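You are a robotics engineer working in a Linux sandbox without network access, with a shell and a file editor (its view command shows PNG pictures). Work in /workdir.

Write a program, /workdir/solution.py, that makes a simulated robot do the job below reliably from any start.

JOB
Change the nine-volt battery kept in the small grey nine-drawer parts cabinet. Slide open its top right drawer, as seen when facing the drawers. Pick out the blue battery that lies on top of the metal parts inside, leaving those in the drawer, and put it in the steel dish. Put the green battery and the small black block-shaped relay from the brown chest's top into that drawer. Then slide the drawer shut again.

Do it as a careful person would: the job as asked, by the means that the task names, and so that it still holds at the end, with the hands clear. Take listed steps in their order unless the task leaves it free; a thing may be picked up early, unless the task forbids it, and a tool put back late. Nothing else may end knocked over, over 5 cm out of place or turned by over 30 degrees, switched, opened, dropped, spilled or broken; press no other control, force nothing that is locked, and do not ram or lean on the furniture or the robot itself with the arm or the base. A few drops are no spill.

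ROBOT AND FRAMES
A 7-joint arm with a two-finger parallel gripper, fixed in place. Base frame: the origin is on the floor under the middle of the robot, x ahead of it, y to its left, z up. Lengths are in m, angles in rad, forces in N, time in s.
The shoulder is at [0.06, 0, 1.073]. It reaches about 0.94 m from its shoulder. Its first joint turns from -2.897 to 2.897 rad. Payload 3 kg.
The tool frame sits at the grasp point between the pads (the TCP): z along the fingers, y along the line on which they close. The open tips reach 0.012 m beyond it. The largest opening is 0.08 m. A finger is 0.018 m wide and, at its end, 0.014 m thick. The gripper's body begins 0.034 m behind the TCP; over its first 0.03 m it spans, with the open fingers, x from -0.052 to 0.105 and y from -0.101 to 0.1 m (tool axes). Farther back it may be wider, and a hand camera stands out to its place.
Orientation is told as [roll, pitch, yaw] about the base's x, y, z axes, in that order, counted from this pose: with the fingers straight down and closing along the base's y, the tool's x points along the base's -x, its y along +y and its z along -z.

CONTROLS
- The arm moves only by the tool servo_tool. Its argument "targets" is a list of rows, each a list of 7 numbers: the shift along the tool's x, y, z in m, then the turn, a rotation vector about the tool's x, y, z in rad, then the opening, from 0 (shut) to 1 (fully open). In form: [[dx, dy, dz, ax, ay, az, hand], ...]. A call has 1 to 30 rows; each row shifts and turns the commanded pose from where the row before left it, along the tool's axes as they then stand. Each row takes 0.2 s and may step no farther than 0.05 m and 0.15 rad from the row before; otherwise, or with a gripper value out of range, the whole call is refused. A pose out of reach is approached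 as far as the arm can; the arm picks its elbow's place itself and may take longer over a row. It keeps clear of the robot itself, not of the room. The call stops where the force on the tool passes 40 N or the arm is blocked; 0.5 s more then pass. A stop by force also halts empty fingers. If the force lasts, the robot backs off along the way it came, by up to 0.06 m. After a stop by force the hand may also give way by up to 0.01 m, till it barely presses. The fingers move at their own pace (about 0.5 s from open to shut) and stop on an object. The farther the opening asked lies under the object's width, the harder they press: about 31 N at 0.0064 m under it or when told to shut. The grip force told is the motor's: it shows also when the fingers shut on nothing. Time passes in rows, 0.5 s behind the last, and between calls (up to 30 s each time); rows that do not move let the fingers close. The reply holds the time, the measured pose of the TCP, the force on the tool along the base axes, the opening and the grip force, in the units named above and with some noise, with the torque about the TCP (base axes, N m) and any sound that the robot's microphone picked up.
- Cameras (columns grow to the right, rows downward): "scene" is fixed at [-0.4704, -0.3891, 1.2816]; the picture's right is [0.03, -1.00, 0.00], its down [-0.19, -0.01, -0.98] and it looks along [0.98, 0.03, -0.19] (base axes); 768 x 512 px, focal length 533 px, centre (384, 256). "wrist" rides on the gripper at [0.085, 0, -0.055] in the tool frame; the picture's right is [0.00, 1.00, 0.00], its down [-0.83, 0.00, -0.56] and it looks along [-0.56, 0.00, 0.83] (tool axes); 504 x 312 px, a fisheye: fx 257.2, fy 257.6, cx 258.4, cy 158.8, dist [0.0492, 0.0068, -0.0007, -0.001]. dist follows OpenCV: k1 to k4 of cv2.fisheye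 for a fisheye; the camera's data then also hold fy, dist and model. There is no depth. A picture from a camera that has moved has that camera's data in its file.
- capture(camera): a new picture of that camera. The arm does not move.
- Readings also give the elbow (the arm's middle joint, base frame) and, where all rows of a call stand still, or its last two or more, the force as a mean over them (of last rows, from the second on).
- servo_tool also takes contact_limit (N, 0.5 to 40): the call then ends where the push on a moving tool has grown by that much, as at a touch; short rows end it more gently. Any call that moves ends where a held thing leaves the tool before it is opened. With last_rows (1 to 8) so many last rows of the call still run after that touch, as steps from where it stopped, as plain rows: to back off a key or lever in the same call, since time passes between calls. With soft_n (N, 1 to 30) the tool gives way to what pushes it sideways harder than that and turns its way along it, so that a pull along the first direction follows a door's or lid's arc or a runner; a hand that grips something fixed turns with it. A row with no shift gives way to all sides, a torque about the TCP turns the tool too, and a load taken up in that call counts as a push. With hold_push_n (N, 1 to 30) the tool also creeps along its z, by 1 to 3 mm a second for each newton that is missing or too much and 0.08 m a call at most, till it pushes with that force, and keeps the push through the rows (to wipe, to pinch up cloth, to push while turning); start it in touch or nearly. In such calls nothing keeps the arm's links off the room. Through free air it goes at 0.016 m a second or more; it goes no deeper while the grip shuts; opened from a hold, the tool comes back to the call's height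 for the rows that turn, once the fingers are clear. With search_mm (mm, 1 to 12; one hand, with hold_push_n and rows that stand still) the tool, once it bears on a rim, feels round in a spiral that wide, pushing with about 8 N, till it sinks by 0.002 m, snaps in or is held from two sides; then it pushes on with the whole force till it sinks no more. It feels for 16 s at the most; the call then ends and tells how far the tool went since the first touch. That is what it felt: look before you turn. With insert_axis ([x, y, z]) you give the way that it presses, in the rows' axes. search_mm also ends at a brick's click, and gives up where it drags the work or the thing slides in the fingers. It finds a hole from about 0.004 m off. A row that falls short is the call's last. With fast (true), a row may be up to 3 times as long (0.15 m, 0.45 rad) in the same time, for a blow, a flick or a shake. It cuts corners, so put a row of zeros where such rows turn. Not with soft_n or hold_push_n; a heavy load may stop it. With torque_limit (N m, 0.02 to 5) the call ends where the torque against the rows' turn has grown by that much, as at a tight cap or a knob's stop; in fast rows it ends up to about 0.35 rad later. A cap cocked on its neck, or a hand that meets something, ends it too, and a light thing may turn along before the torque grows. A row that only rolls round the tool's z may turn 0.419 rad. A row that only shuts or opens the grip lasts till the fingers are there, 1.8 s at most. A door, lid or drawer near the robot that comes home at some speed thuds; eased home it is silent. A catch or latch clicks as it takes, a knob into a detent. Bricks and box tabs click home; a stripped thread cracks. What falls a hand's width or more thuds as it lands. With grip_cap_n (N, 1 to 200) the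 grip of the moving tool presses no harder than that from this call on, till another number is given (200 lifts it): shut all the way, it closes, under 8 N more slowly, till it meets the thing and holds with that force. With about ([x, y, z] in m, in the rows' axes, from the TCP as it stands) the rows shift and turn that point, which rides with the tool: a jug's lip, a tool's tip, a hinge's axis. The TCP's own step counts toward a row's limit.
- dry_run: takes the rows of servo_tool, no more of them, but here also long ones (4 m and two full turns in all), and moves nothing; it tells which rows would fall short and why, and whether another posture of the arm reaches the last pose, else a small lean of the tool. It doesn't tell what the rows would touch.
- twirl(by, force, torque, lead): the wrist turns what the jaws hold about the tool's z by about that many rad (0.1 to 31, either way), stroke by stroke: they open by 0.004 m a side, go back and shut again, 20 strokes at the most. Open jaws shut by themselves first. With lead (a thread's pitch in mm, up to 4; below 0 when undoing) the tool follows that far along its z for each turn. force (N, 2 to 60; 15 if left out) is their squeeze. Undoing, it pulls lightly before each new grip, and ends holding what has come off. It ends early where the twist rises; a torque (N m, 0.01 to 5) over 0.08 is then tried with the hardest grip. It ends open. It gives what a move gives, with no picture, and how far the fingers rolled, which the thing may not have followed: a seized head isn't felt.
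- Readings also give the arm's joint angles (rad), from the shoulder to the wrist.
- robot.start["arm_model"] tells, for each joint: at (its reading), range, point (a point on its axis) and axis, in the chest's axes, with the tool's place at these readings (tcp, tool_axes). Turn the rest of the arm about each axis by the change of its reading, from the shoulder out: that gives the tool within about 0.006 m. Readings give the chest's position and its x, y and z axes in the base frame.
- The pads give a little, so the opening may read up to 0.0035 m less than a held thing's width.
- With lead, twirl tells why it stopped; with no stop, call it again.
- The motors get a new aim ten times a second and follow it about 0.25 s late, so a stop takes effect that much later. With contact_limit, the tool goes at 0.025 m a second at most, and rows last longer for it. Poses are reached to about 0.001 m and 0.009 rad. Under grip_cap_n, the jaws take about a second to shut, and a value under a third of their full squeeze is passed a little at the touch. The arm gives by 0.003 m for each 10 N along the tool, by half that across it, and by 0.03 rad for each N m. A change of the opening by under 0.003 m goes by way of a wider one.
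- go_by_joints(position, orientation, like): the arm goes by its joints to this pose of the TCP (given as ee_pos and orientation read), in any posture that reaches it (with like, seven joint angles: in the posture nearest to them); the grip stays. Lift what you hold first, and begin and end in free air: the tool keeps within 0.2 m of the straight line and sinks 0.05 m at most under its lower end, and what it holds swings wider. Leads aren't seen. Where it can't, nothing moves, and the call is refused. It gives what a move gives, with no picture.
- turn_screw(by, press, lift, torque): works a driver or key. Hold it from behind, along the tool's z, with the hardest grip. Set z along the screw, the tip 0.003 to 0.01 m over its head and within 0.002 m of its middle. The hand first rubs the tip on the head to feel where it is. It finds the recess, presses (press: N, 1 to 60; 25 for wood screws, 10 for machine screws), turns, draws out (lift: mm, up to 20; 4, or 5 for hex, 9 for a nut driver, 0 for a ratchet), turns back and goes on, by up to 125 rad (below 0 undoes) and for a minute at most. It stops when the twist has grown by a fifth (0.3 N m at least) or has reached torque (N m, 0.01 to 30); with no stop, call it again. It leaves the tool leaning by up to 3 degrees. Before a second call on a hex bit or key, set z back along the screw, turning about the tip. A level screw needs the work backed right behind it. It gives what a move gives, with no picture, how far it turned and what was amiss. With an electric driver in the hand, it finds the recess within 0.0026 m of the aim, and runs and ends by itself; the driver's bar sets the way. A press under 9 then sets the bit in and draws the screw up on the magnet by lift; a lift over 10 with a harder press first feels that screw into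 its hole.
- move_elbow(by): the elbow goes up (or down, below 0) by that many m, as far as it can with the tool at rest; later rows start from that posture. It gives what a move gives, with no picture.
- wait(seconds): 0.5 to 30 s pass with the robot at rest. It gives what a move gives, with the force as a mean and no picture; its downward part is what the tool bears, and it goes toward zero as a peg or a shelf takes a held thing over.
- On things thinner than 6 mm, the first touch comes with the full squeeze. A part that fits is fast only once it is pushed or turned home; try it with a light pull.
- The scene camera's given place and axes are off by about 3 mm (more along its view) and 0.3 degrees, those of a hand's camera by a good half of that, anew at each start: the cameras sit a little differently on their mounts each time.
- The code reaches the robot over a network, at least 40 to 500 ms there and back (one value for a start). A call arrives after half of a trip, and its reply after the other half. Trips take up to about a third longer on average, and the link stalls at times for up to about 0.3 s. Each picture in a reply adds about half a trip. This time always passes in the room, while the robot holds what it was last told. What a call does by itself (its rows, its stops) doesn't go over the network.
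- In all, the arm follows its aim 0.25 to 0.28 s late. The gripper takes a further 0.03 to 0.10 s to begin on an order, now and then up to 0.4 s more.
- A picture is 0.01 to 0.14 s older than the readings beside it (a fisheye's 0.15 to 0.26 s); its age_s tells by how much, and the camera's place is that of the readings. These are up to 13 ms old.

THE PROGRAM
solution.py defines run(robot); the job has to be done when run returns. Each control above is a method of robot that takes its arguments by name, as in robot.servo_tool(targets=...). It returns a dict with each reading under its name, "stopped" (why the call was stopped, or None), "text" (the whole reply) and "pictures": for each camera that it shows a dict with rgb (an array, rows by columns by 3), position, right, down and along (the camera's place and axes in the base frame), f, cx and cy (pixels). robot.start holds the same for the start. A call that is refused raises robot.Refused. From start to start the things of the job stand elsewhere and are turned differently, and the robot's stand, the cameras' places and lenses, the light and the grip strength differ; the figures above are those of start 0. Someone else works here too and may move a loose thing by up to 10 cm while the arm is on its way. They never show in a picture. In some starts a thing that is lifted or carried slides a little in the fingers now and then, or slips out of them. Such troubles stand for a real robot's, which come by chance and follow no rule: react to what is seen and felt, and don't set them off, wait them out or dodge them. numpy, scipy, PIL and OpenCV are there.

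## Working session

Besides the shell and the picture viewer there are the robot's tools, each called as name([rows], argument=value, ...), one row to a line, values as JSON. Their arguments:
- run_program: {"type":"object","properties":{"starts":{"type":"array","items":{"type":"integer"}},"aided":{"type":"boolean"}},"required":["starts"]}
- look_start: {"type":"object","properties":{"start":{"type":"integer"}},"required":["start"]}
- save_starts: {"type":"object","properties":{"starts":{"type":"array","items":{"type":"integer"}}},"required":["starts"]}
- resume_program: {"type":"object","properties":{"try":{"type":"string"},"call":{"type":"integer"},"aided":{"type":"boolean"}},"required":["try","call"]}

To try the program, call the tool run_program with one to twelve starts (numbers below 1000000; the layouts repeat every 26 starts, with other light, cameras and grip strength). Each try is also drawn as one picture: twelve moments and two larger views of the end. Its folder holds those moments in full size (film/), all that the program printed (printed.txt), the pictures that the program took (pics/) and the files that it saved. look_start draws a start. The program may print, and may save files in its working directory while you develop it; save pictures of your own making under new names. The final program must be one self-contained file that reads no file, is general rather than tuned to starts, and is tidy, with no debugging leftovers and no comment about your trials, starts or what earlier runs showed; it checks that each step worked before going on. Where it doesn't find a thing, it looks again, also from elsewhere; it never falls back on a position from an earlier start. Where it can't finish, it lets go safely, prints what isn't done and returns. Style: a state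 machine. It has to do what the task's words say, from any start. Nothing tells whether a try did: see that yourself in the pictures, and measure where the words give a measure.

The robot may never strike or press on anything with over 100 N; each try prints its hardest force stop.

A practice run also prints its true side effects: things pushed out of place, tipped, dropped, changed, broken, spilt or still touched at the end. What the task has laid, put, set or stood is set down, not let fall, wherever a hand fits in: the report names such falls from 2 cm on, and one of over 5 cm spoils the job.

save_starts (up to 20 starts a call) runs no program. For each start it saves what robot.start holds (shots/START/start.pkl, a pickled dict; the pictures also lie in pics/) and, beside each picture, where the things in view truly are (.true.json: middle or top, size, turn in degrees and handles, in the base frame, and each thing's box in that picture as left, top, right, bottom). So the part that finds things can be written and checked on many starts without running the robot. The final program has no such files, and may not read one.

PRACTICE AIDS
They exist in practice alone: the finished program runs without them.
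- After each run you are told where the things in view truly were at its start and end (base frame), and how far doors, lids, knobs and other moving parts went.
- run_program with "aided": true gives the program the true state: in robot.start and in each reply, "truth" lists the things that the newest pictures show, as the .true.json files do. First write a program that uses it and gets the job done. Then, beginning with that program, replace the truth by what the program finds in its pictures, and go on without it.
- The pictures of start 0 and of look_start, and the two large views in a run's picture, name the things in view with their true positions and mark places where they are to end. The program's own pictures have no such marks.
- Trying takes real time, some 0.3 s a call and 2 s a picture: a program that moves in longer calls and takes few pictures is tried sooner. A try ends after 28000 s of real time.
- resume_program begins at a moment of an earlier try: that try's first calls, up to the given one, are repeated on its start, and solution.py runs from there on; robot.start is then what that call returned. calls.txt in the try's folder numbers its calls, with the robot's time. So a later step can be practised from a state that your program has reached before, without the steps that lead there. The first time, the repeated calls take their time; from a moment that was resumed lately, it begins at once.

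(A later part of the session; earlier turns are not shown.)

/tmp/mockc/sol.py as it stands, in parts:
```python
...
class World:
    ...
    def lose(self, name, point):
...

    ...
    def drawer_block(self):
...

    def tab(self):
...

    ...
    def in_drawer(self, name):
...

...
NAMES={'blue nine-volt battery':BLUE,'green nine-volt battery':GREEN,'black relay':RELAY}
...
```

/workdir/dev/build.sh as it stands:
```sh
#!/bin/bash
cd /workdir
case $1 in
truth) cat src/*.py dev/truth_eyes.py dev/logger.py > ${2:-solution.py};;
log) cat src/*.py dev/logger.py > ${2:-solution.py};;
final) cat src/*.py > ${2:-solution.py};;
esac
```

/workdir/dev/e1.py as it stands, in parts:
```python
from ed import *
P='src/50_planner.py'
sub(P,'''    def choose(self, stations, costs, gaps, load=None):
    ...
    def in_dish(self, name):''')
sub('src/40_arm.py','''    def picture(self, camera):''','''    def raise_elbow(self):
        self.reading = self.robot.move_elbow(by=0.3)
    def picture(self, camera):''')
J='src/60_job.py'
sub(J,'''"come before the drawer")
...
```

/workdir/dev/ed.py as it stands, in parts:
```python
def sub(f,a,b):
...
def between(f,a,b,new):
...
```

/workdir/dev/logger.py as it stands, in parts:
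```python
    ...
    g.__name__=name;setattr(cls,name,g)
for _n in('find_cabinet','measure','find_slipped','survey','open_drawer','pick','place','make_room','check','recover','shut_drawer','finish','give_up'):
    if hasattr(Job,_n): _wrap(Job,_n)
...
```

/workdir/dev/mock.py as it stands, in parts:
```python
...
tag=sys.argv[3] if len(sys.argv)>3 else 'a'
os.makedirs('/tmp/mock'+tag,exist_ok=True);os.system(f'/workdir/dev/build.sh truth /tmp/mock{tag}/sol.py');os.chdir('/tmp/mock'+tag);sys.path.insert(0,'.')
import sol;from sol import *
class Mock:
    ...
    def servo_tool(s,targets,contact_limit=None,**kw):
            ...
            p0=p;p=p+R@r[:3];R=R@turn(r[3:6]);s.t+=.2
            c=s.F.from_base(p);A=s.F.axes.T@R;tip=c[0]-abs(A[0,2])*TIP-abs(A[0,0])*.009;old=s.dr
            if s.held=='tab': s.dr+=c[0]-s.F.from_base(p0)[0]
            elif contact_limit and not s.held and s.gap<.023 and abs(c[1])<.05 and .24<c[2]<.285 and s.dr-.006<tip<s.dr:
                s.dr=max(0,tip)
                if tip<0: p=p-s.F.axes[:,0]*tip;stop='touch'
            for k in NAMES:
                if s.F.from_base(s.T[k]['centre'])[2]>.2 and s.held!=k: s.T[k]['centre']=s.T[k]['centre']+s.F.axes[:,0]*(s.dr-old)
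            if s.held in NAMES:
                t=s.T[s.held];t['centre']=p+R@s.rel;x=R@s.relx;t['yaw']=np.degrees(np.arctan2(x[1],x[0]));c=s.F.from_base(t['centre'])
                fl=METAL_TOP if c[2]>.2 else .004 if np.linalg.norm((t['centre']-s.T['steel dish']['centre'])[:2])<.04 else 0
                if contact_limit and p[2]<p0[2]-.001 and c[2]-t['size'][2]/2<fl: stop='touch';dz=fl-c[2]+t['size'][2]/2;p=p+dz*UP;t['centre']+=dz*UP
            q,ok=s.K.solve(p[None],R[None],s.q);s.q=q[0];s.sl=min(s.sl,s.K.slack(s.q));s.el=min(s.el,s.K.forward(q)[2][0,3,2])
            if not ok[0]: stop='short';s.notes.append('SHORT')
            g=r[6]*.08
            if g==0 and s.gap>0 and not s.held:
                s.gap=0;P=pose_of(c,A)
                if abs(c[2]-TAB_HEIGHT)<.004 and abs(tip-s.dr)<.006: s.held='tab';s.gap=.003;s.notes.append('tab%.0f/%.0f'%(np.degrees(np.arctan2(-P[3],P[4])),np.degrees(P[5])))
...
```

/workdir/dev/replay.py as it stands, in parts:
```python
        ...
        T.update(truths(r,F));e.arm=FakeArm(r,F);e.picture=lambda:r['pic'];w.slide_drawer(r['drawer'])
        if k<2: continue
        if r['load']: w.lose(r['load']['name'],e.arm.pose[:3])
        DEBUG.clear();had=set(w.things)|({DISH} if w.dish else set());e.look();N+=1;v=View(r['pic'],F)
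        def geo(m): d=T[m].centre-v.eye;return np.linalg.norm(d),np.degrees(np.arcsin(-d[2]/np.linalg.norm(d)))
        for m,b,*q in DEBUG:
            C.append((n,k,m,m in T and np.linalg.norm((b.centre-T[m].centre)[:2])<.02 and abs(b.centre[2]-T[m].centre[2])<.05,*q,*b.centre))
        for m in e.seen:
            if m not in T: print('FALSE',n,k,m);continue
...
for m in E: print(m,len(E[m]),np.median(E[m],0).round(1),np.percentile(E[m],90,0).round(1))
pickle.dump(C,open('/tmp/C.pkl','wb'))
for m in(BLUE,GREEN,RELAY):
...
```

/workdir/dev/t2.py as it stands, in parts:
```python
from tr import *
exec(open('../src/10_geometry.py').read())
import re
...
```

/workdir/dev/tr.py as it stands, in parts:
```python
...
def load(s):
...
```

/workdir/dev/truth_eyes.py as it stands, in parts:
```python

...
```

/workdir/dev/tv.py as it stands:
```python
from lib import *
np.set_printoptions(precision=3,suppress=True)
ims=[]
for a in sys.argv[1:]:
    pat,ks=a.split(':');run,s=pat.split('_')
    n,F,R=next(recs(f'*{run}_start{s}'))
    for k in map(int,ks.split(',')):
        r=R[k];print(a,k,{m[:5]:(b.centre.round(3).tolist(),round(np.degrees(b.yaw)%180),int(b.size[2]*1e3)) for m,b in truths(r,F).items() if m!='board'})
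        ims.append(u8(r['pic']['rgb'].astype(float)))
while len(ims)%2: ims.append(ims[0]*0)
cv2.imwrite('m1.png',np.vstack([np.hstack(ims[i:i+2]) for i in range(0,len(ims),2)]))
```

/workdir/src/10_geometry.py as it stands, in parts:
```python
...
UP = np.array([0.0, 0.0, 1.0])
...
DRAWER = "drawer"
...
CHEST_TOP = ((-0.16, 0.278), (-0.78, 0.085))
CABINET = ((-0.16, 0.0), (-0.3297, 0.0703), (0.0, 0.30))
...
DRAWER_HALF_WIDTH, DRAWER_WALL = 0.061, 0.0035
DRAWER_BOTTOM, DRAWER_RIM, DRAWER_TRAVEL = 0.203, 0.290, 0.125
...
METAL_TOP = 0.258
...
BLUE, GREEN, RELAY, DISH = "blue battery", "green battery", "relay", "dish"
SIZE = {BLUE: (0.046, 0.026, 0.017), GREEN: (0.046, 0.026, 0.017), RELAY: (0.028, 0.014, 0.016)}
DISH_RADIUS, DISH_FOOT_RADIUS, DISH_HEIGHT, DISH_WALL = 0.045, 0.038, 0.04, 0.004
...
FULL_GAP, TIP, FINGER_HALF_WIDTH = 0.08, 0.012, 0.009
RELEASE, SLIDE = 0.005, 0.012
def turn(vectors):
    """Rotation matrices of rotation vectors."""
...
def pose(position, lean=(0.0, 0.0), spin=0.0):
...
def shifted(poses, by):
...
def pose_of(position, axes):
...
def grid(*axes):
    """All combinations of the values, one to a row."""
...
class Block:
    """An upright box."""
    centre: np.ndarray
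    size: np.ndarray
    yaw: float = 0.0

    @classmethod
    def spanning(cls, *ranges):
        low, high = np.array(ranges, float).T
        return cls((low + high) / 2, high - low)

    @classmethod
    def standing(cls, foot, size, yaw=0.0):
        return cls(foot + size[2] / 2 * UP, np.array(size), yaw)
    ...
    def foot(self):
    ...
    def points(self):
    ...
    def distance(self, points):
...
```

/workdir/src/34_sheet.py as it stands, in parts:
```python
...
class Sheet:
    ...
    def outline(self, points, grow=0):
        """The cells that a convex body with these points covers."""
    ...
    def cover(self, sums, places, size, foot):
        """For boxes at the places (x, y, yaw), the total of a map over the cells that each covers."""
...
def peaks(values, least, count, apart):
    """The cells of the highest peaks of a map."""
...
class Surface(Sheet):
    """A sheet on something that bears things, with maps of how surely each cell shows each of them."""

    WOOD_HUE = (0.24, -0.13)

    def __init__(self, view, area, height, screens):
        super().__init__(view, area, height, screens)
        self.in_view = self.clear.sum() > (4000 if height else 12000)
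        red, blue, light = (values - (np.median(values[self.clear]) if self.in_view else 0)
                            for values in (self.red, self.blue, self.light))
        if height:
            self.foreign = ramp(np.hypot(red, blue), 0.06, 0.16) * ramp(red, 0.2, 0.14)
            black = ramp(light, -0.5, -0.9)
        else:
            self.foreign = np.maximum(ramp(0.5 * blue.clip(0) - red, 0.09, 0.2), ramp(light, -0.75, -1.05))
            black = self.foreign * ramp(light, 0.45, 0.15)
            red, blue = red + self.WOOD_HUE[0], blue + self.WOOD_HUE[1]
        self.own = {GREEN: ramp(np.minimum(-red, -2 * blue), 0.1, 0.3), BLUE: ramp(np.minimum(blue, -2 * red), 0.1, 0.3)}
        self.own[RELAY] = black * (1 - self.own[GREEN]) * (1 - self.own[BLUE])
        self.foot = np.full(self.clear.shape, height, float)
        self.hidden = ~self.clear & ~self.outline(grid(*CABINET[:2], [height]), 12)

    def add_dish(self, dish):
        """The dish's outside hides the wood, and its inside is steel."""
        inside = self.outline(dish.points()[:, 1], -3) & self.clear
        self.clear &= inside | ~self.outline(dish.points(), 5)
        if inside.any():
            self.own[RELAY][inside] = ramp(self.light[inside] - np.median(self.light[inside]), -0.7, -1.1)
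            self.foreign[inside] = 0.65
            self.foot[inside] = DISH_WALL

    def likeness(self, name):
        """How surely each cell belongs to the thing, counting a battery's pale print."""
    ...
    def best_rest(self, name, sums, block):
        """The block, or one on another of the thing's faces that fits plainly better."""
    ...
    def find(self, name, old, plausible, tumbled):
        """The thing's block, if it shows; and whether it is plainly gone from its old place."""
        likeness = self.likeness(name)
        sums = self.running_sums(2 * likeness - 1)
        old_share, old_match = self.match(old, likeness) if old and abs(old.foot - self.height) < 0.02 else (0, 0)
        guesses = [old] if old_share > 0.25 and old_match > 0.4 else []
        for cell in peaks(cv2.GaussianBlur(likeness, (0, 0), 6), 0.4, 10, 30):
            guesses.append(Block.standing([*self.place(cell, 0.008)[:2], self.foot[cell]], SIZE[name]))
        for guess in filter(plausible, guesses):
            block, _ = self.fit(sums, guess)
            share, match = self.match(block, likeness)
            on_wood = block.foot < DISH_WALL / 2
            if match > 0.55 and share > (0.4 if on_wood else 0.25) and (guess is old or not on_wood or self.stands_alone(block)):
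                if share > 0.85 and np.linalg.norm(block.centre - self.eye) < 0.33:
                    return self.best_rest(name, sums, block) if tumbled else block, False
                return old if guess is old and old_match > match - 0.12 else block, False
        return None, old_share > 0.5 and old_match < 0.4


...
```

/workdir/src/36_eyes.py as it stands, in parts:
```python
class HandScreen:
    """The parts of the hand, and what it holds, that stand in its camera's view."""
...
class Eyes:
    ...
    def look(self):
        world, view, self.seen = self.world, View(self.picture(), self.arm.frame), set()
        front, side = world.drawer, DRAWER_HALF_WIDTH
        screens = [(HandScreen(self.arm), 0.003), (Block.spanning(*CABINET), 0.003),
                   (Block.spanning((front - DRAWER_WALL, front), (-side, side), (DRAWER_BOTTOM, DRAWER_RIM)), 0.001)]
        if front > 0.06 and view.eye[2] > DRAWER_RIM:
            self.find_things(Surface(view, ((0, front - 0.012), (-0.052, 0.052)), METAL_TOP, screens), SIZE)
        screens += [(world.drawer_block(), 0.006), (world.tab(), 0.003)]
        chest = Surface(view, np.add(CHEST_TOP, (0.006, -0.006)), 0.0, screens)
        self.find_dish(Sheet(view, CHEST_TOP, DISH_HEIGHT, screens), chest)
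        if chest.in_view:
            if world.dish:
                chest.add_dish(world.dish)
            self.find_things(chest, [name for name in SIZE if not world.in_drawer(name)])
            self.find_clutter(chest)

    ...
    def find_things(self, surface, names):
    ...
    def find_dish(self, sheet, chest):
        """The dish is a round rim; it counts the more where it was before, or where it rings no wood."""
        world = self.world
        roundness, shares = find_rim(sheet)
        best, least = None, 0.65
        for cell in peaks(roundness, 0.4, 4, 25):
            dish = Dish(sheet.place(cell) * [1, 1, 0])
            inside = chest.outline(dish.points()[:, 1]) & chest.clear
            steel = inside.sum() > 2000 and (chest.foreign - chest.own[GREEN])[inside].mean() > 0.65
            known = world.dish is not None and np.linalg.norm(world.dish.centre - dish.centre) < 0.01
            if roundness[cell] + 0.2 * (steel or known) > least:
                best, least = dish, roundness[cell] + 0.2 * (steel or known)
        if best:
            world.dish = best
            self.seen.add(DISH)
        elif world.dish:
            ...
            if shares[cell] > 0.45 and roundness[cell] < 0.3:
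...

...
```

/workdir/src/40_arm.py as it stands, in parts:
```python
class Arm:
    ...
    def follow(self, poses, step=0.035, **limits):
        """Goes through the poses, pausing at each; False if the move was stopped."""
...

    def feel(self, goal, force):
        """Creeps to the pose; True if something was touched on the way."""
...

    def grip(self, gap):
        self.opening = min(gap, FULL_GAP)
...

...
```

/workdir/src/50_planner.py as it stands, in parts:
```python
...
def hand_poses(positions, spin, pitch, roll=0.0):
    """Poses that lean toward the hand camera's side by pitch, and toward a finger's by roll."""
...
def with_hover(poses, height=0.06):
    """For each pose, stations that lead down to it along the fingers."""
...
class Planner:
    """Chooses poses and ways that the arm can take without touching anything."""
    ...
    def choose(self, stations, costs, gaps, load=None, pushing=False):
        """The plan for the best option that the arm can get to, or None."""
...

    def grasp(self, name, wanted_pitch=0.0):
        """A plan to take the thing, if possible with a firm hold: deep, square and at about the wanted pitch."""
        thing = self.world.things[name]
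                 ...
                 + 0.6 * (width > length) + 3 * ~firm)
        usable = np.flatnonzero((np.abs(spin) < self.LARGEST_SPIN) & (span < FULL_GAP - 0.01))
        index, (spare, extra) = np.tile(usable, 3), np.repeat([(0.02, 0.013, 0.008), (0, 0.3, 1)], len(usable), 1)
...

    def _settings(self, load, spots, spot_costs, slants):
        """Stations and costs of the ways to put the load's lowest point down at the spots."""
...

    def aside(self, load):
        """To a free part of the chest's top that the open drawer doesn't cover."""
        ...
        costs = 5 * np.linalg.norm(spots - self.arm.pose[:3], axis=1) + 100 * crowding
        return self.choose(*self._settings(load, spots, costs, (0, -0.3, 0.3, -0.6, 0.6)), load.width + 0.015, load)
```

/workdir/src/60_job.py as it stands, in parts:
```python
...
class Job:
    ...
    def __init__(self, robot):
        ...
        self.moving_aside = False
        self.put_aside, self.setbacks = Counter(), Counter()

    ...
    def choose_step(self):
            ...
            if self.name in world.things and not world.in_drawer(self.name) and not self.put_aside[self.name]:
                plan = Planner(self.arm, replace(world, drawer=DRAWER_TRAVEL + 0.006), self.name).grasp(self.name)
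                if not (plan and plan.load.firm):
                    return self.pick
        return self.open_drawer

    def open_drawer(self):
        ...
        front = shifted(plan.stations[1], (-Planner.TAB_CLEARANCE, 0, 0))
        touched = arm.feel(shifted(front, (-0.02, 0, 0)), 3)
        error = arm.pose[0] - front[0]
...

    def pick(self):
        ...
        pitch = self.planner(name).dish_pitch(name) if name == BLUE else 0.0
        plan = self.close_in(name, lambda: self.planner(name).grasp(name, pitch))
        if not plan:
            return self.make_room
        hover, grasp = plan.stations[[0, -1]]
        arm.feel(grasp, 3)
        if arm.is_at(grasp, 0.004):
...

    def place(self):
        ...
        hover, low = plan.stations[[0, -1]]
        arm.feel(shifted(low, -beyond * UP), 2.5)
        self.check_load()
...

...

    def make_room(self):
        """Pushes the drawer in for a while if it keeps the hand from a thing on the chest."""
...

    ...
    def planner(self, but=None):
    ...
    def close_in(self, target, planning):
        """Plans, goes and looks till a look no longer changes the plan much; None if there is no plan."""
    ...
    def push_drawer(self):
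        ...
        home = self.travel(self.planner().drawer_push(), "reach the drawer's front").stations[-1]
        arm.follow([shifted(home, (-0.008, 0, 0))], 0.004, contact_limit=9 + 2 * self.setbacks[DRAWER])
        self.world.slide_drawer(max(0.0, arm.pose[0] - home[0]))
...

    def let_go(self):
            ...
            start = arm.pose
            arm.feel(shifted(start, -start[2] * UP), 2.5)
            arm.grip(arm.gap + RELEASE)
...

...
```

```bash
cd /workdir; cat > /tmp/p.py <<'E'
import sys;sys.path.insert(0,'/workdir/dev')
from ed import *
g='src/10_geometry.py'
sub(g,'''    """An upright box."""
    centre: np.ndarray
    size: np.ndarray
    yaw: float = 0.0
''','''    """An upright box; for a thing, sureness tells how well it was seen."""
    centre: np.ndarray
    size: np.ndarray
    yaw: float = 0.0
    sureness: float = 0.7
''')
s='src/34_sheet.py'
between(s,'    WOOD_HUE = ','        if height:','''    WOOD_HUE = (0.24, -0.13)
    OVERHANG = 0.03

    def __init__(self, view, area, height, screens):
        """The sheet reaches a little beyond the area, but there only a battery's colour is telling."""
        super().__init__(view, np.add(area, (-self.OVERHANG, self.OVERHANG)), height, screens)
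        self.bearing = self.outline(grid(*area, [height])) & self.clear
        self.in_view = self.bearing.sum() > (4000 if height else 12000)
        red, blue, light = (values - (np.median(values[self.bearing]) if self.in_view else 0)
                            for values in (self.red, self.blue, self.light))
''')
sub(s,'''        self.foot = np.full(''','''        for values in (self.foreign, self.own[RELAY]):
            values[~self.bearing] *= 0.58
        self.foot = np.full(''')
sub(s,'''            self.foot[inside] = DISH_WALL
''','''            self.foot[inside] = DISH_WALL
            self.bearing |= inside
''')
sub(s,'peaks(cv2.GaussianBlur(likeness, (0, 0), 6)','peaks(cv2.GaussianBlur(likeness * self.bearing, (0, 0), 6)')
between(s,'                if share > 0.85 and','        return None, old_share','''                sureness = min(share, 1) ** 2 * min(0.2 / np.linalg.norm(block.centre - self.eye), 1)
                if old and old_match > match - 0.12 and sureness < min(old.sureness, 0.7):
                    return old, False
                if tumbled and sureness > 0.6:
                    block = self.best_rest(name, sums, block)
                return replace(block, sureness=sureness), False
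''')
e='src/36_eyes.py'
between(e,'        screens = [(HandScreen','        chest = Surface','''        hand = (HandScreen(self.arm), 0.003)
        if front > 0.06 and view.eye[2] > DRAWER_RIM:
            screens = [hand, (Block.spanning(*CABINET[:2], (DRAWER_RIM, CABINET[2][1])), 0.003),
                       (Block.spanning((front - DRAWER_WALL, front), (-side, side), (DRAWER_BOTTOM, DRAWER_RIM)), 0.001)]
            self.find_things(Surface(view, ((0.003, front - 0.012), (-0.052, 0.052)), METAL_TOP, screens), SIZE)
        screens = [hand, (Block.spanning(*CABINET), 0.003), (world.drawer_block(), 0.006), (world.tab(), 0.003)]
''')
sub(e,'[:, 1]) & chest.clear','[:, 1]) & chest.bearing')
a='src/40_arm.py'
between(a,'    def feel(','    def grip(','''    def feel(self, goal, force, creep):
        """Goes slowly to the pose, and creeps over the last stretch; True if something was touched."""
        back = self.pose[:3] - goal[:3]
        near = shifted(goal, back * creep / max(np.linalg.norm(back), creep))
        return not (self.follow([near], 0.003, contact_limit=force) and self.follow([goal], 0.001, contact_limit=force))

''')
j='src/60_job.py'
sub(j,'arm.feel(shifted(front, (-0.02, 0, 0)), 3)','arm.feel(shifted(front, (-0.02, 0, 0)), 3, 0.026)')
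sub(j,'arm.feel(grasp, 3)','arm.feel(grasp, 3, 0.006)')
sub(j,'-beyond * UP), 2.5)','-beyond * UP), 2.5, beyond + SLIDE + 0.003)')
sub(j,'-start[2] * UP), 2.5)','-start[2] * UP), 2.5, 0.03)')
sub(j,'arm.follow([shifted(home, (-0.008, 0, 0))], 0.004, contact_limit=9 + 2 * self.setbacks[DRAWER])','arm.feel(shifted(home, (-0.008, 0, 0)), 8 + 2 * self.setbacks[DRAWER], 0.02)')
sub(j,'''        if not plan:
            return self.make_room
        hover, grasp''','''        if not plan:
            return self.drag
        hover, grasp''')
sub(j,'''lambda: self.planner(name).grasp(name, pitch))''','''lambda: self.planner(name).grasp(name, pitch, rough=self.drags[name] > 1))''')
sub(j,'''        self.put_aside, self.setbacks = Counter(), Counter()''','''        self.put_aside, self.drags, self.setbacks = Counter(), Counter(), Counter()''')
sub(j,'''                plan = Planner(self.arm, replace(world, drawer=DRAWER_TRAVEL + 0.006), self.name).grasp(self.name)
                if not (plan and plan.load.firm):
''','''                if not Planner(self.arm, replace(world, drawer=DRAWER_TRAVEL + 0.006), self.name).grasp(self.name):
''')
sub(j,'''    def make_room(self):''','''    def drag(self):
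        """Slides a thing that the fingers can't get round to a freer spot, under the fingertips."""
        arm, name = self.arm, self.name
        self.drags[name] += 1
        plan = self.close_in(name, lambda: self.planner(name).drag(name))
        if not plan:
            return self.pick if self.drags[name] < 3 else self.make_room
        hover, top, _, end = plan.stations
        if arm.feel(shifted(top, -0.004 * UP), 2, 0.016):
            start = arm.pose
            arm.shift((end - top)[:3], 0.004, hold_push_n=3)
            self.world.lose(name, self.world.things[name].centre + (arm.pose - start)[:3])
        arm.shift((hover - top)[:3])
        return self.check

    def make_room(self):''')
p='src/50_planner.py'
sub(p,'''    def grasp(self, name, wanted_pitch=0.0):
        """A plan to take the thing, if possible with a firm hold: deep, square and at about the wanted pitch."""''','''    def grasp(self, name, wanted_pitch=0.0, rough=False):
        """A plan to take the thing with a firm hold: deep, square and at about the wanted pitch; or else a rough one."""''')
sub(p,'(span < FULL_GAP - 0.01))','(span < FULL_GAP - 0.01) & (firm | rough))')
between(p,'    def aside(self','        return self.choose(*self._settings(load, spots, costs, (0, -0.3','''    def crowding(self, spots):
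        """How cramped a thing would lie at these spots of the chest's top, or how near its edge."""
        (_, front), (_, right) = CHEST_TOP
        overhead = replace(self.world, drawer=DRAWER_TRAVEL).drawer_block()
        lacks = [0.075 - overhead.distance(spots + METAL_TOP * UP), 0.13 - Block.spanning(*CABINET).distance(spots),
                 4 * (spots[:, 0] - front + 0.055), 4 * (spots[:, 1] - right + 0.055),
                 0.07 - np.min([each.distance(spots) for each in self.obstacles], 0)]
        return np.clip(lacks, 0, None).sum(0)

    def drag(self, name):
        """A plan to set the shut fingertips on the thing and slide it to where it is easier to take."""
        thing = self.world.things[name]
        reach, heading = grid((0.02, 0.035, 0.06, 0.09, 0.13), np.radians(np.arange(0, 360, 20))).T
        shifts = reach[:, None] * turn(heading[:, None] * UP)[:, :, 0]
        spots = thing.centre * [1, 1, 0] + np.r_[shifts, [[0, 0, 0]]]
        lacks = (np.linalg.norm(spots[:, :2] - (self.world.drawer - 0.065, 0), axis=1) if self.world.in_drawer(name)
                 else self.crowding(spots))
        swept = thing.points() + np.linspace(0, 1, 12)[:, None, None, None] * shifts[:, None]
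        room = np.min([each.distance(swept) for each in self.obstacles], (0, 3))
        free = np.flatnonzero((room.min(0) > min(room[0, 0], 0.005) - 0.001) & (lacks[:-1] < lacks[-1]))
        shift, spin, pitch = grid(free, np.linspace(-1.6, 1.6, 9), self.PITCHES).T
        if not len(shift):
            return None
        shift, dip = shift.astype(int), TIP * np.cos(pitch) + FINGER_HALF_WIDTH * np.abs(np.sin(pitch))
        tops = hand_poses(thing.centre + (thing.size[2] / 2 + dip[:, None]) * UP, spin, pitch)
        stations = np.stack([with_hover(tops)[:, 0], tops, shifted(tops, shifts[shift] / 2), shifted(tops, shifts[shift])], 1)
        return self.choose(stations, 60 * lacks[shift] + 5 * reach[shift] + 0.3 * np.abs(spin) + 3 * np.abs(pitch), 0.0)

    def aside(self, load):
        """To a free part of the chest's top that the open drawer doesn't cover."""
        spots = grid(np.arange(0.14, 0.23, 0.02), np.arange(-0.44, 0.01, 0.04), (0,))
        costs = 5 * np.linalg.norm(spots - self.arm.pose[:3], axis=1) + 150 * self.crowding(spots)
''')
between('dev/replay.py',"        DEBUG.clear();","had=set","        ")
between('dev/replay.py',"        for m,b,*q in DEBUG","        for m in e.seen","")
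s=open('/workdir/dev/replay.py').read();s=s[:s.index("pickle.dump(C")];open('/workdir/dev/replay.py','w').write(s)
sub('dev/replay.py',"        if k<2: continue","        if k<2: continue\n        w.tumbled=r.get('tumbled',set())")
sub('dev/mock.py',"            if s.held in NAMES:\n","""            if kw.get('hold_push_n'):
                k=min(NAMES,key=lambda k:np.linalg.norm(s.T[k]['centre']-p));s.T[k]['centre']=s.T[k]['centre']+p-p0
                if r is targets[0]: s.notes.append('DRAG'+k[:3]+'%.0f'%np.degrees(np.linalg.norm(pose_of(c,A)[3:5])))
            if s.held in NAMES:\n""")
sub('dev/logger.py',"'measure','find_slipped'","'measure','drag','find_slipped'")
E
python /tmp/p.py; cd dev; grep -c Done /tmp/mc.txt; grep -v "^[0-9]* Done" /tmp/mc.txt | cut -c1-60 | tr '\n' ';'; python replay.py '00[568]*' | grep -v CLUT
```

```text
77
27 Setback: the hand has no room for the relay. Setback: the;34 Setback: the arm has no way to put the blue battery down.;52 Setback: the hand has no room for the green battery. Setb;53 Setback: the arm has no way to put the blue battery down.;55 Setback: the arm has no way to reach the drawer's front. ;59 Setback: the arm has no way to put the green battery down;72 Setback: the arm has no way to put the blue battery down.;91 Setback: the arm has no way to put the blue battery down.;94 Setback: the arm has no way to put the blue battery down.;OFF 05_2 5 green [-10.   1.] y0 h0 d0.10 e43 z-0.000
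GONE 06_17 5 relay
OFF 06_17 15 green [10.  3.] y34 h0 d0.39 e78 z-0.000
OFF 08_1 4 relay [ 5. -8.] y84 h0 d0.49 e25 z0.000
OFF 08_1 14 dish [-7.  6.] y0 h0 d0.23 e33 z-0.000
OFF 08_1 14 relay [-13.  -0.] y0 h0 d0.19 e45 z0.006
OFF 08_1 15 relay [-7. -0.] y4 h0 d0.14 e47 z0.006
OFF 08_1 17 relay [1. 6.] y74 h0 d0.14 e46 z0.264
OFF 08_1 18 relay [0. 0.] y71 h0 d0.14 e57 z0.264
OFF 08_4 15 relay [2. 8.] y-83 h0 d0.14 e37 z0.258
OFF 08_6 10 relay [-6.  4.] y-10 h0 d0.26 e19 z0.000
OFF 08_6 11 relay [-6.  4.] y-10 h0 d0.28 e18 z0.000
OFF 08_8 8 green [-7. -0.] y0 h0 d0.16 e33 z-0.000
289 looks 0.1534475174742174
dish 104 [1. 1. 0.] [3.2 2.9 0. ]
green battery 81 [1.8 0.6 0.8] [3.4 1.5 3.8]
relay 83 [0.7 0.7 1.4] [3.2 2.5 9.2]
relay near 37 [0.7 0.6 1.3] [1.9 2.2 3.2]
green battery near 41 [1.8 0.9 0.7] [4.2 2.1 1.7]
blue battery near metal 28 [3.1 0.5 0. ] [3.9 0.9 0.9]
dish near 43 [0.6 0.4 0. ] [1.1 1.2 0. ]
indish 46 [10.5  0.5 78.5] [17.   2.3 89.4]
green battery near metal 24 [1.8 0.4 0. ] [4.9 0.9 3.8]
green battery metal 23 [1.  0.3 1. ] [3.6 1.  2. ]
relay near metal 20 [1.  0.7 2.5] [ 2.4  3.7 72.2]
blue battery metal 11 [0.7 0.4 2.3] [3.1 0.8 2.3]
blue battery 1 [4.7 0.5 1. ] [4.7 0.5 1. ]
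blue battery near 1 [0.  0.2 0.1] [0.  0.2 0.1]
relay metal 1 [2.3 0.  2.6] [2.3 0.  2.6]
```

```bash
cd /workdir/dev; pkill -f mock.py; python tv.py 08_1:14,15 08_4:15 05_2:5 | cut -c1-200; (nohup python mock.py 0 60 c > /tmp/mc.txt 2>&1 &)
```

```text
08_1:14,15 14 {'blue ': ([0.227, -0.168, 0.012], 0, 17), 'dish': ([0.232, -0.167, 0.02], 92, 40), 'green': ([0.036, -0.003, 0.267], 91, 17), 'relay': ([0.176, 0.004, 0.014], 5, 16)}
08_1:14,15 15 {'blue ': ([0.227, -0.168, 0.012], 0, 17), 'dish': ([0.232, -0.167, 0.02], 92, 40), 'green': ([0.036, -0.003, 0.267], 91, 17), 'relay': ([0.176, 0.004, 0.014], 5, 16)}
08_4:15 15 {'blue ': ([0.229, -0.216, 0.012], 1, 17), 'dish': ([0.227, -0.218, 0.02], 67, 40), 'green': ([0.034, -0.0, 0.267], 91, 17), 'relay': ([0.086, 0.012, 0.266], 91, 16)}
05_2:5 5 {'blue ': ([-0.055, -0.0, 0.267], 0, 17), 'dish': ([0.217, -0.209, 0.02], 40, 40), 'green': ([0.214, -0.029, 0.008], 121, 17), 'relay': ([0.172, -0.092, 0.062], 105, 16)}
```

View /workdir/dev/m1.png

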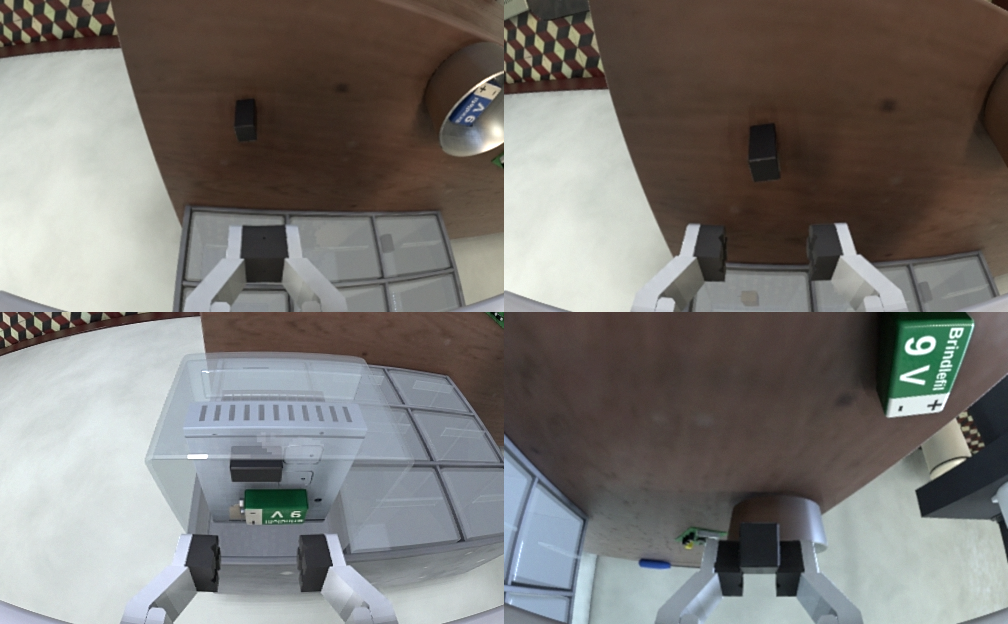

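```bash
cd /workdir; sleep 100; dev/build.sh log; cut -c1-250 /tmp/mc.txt | grep -E "DRAG|Setb|Error|Trace"; grep -c Done /tmp/mc.txt
```

```text
21
```

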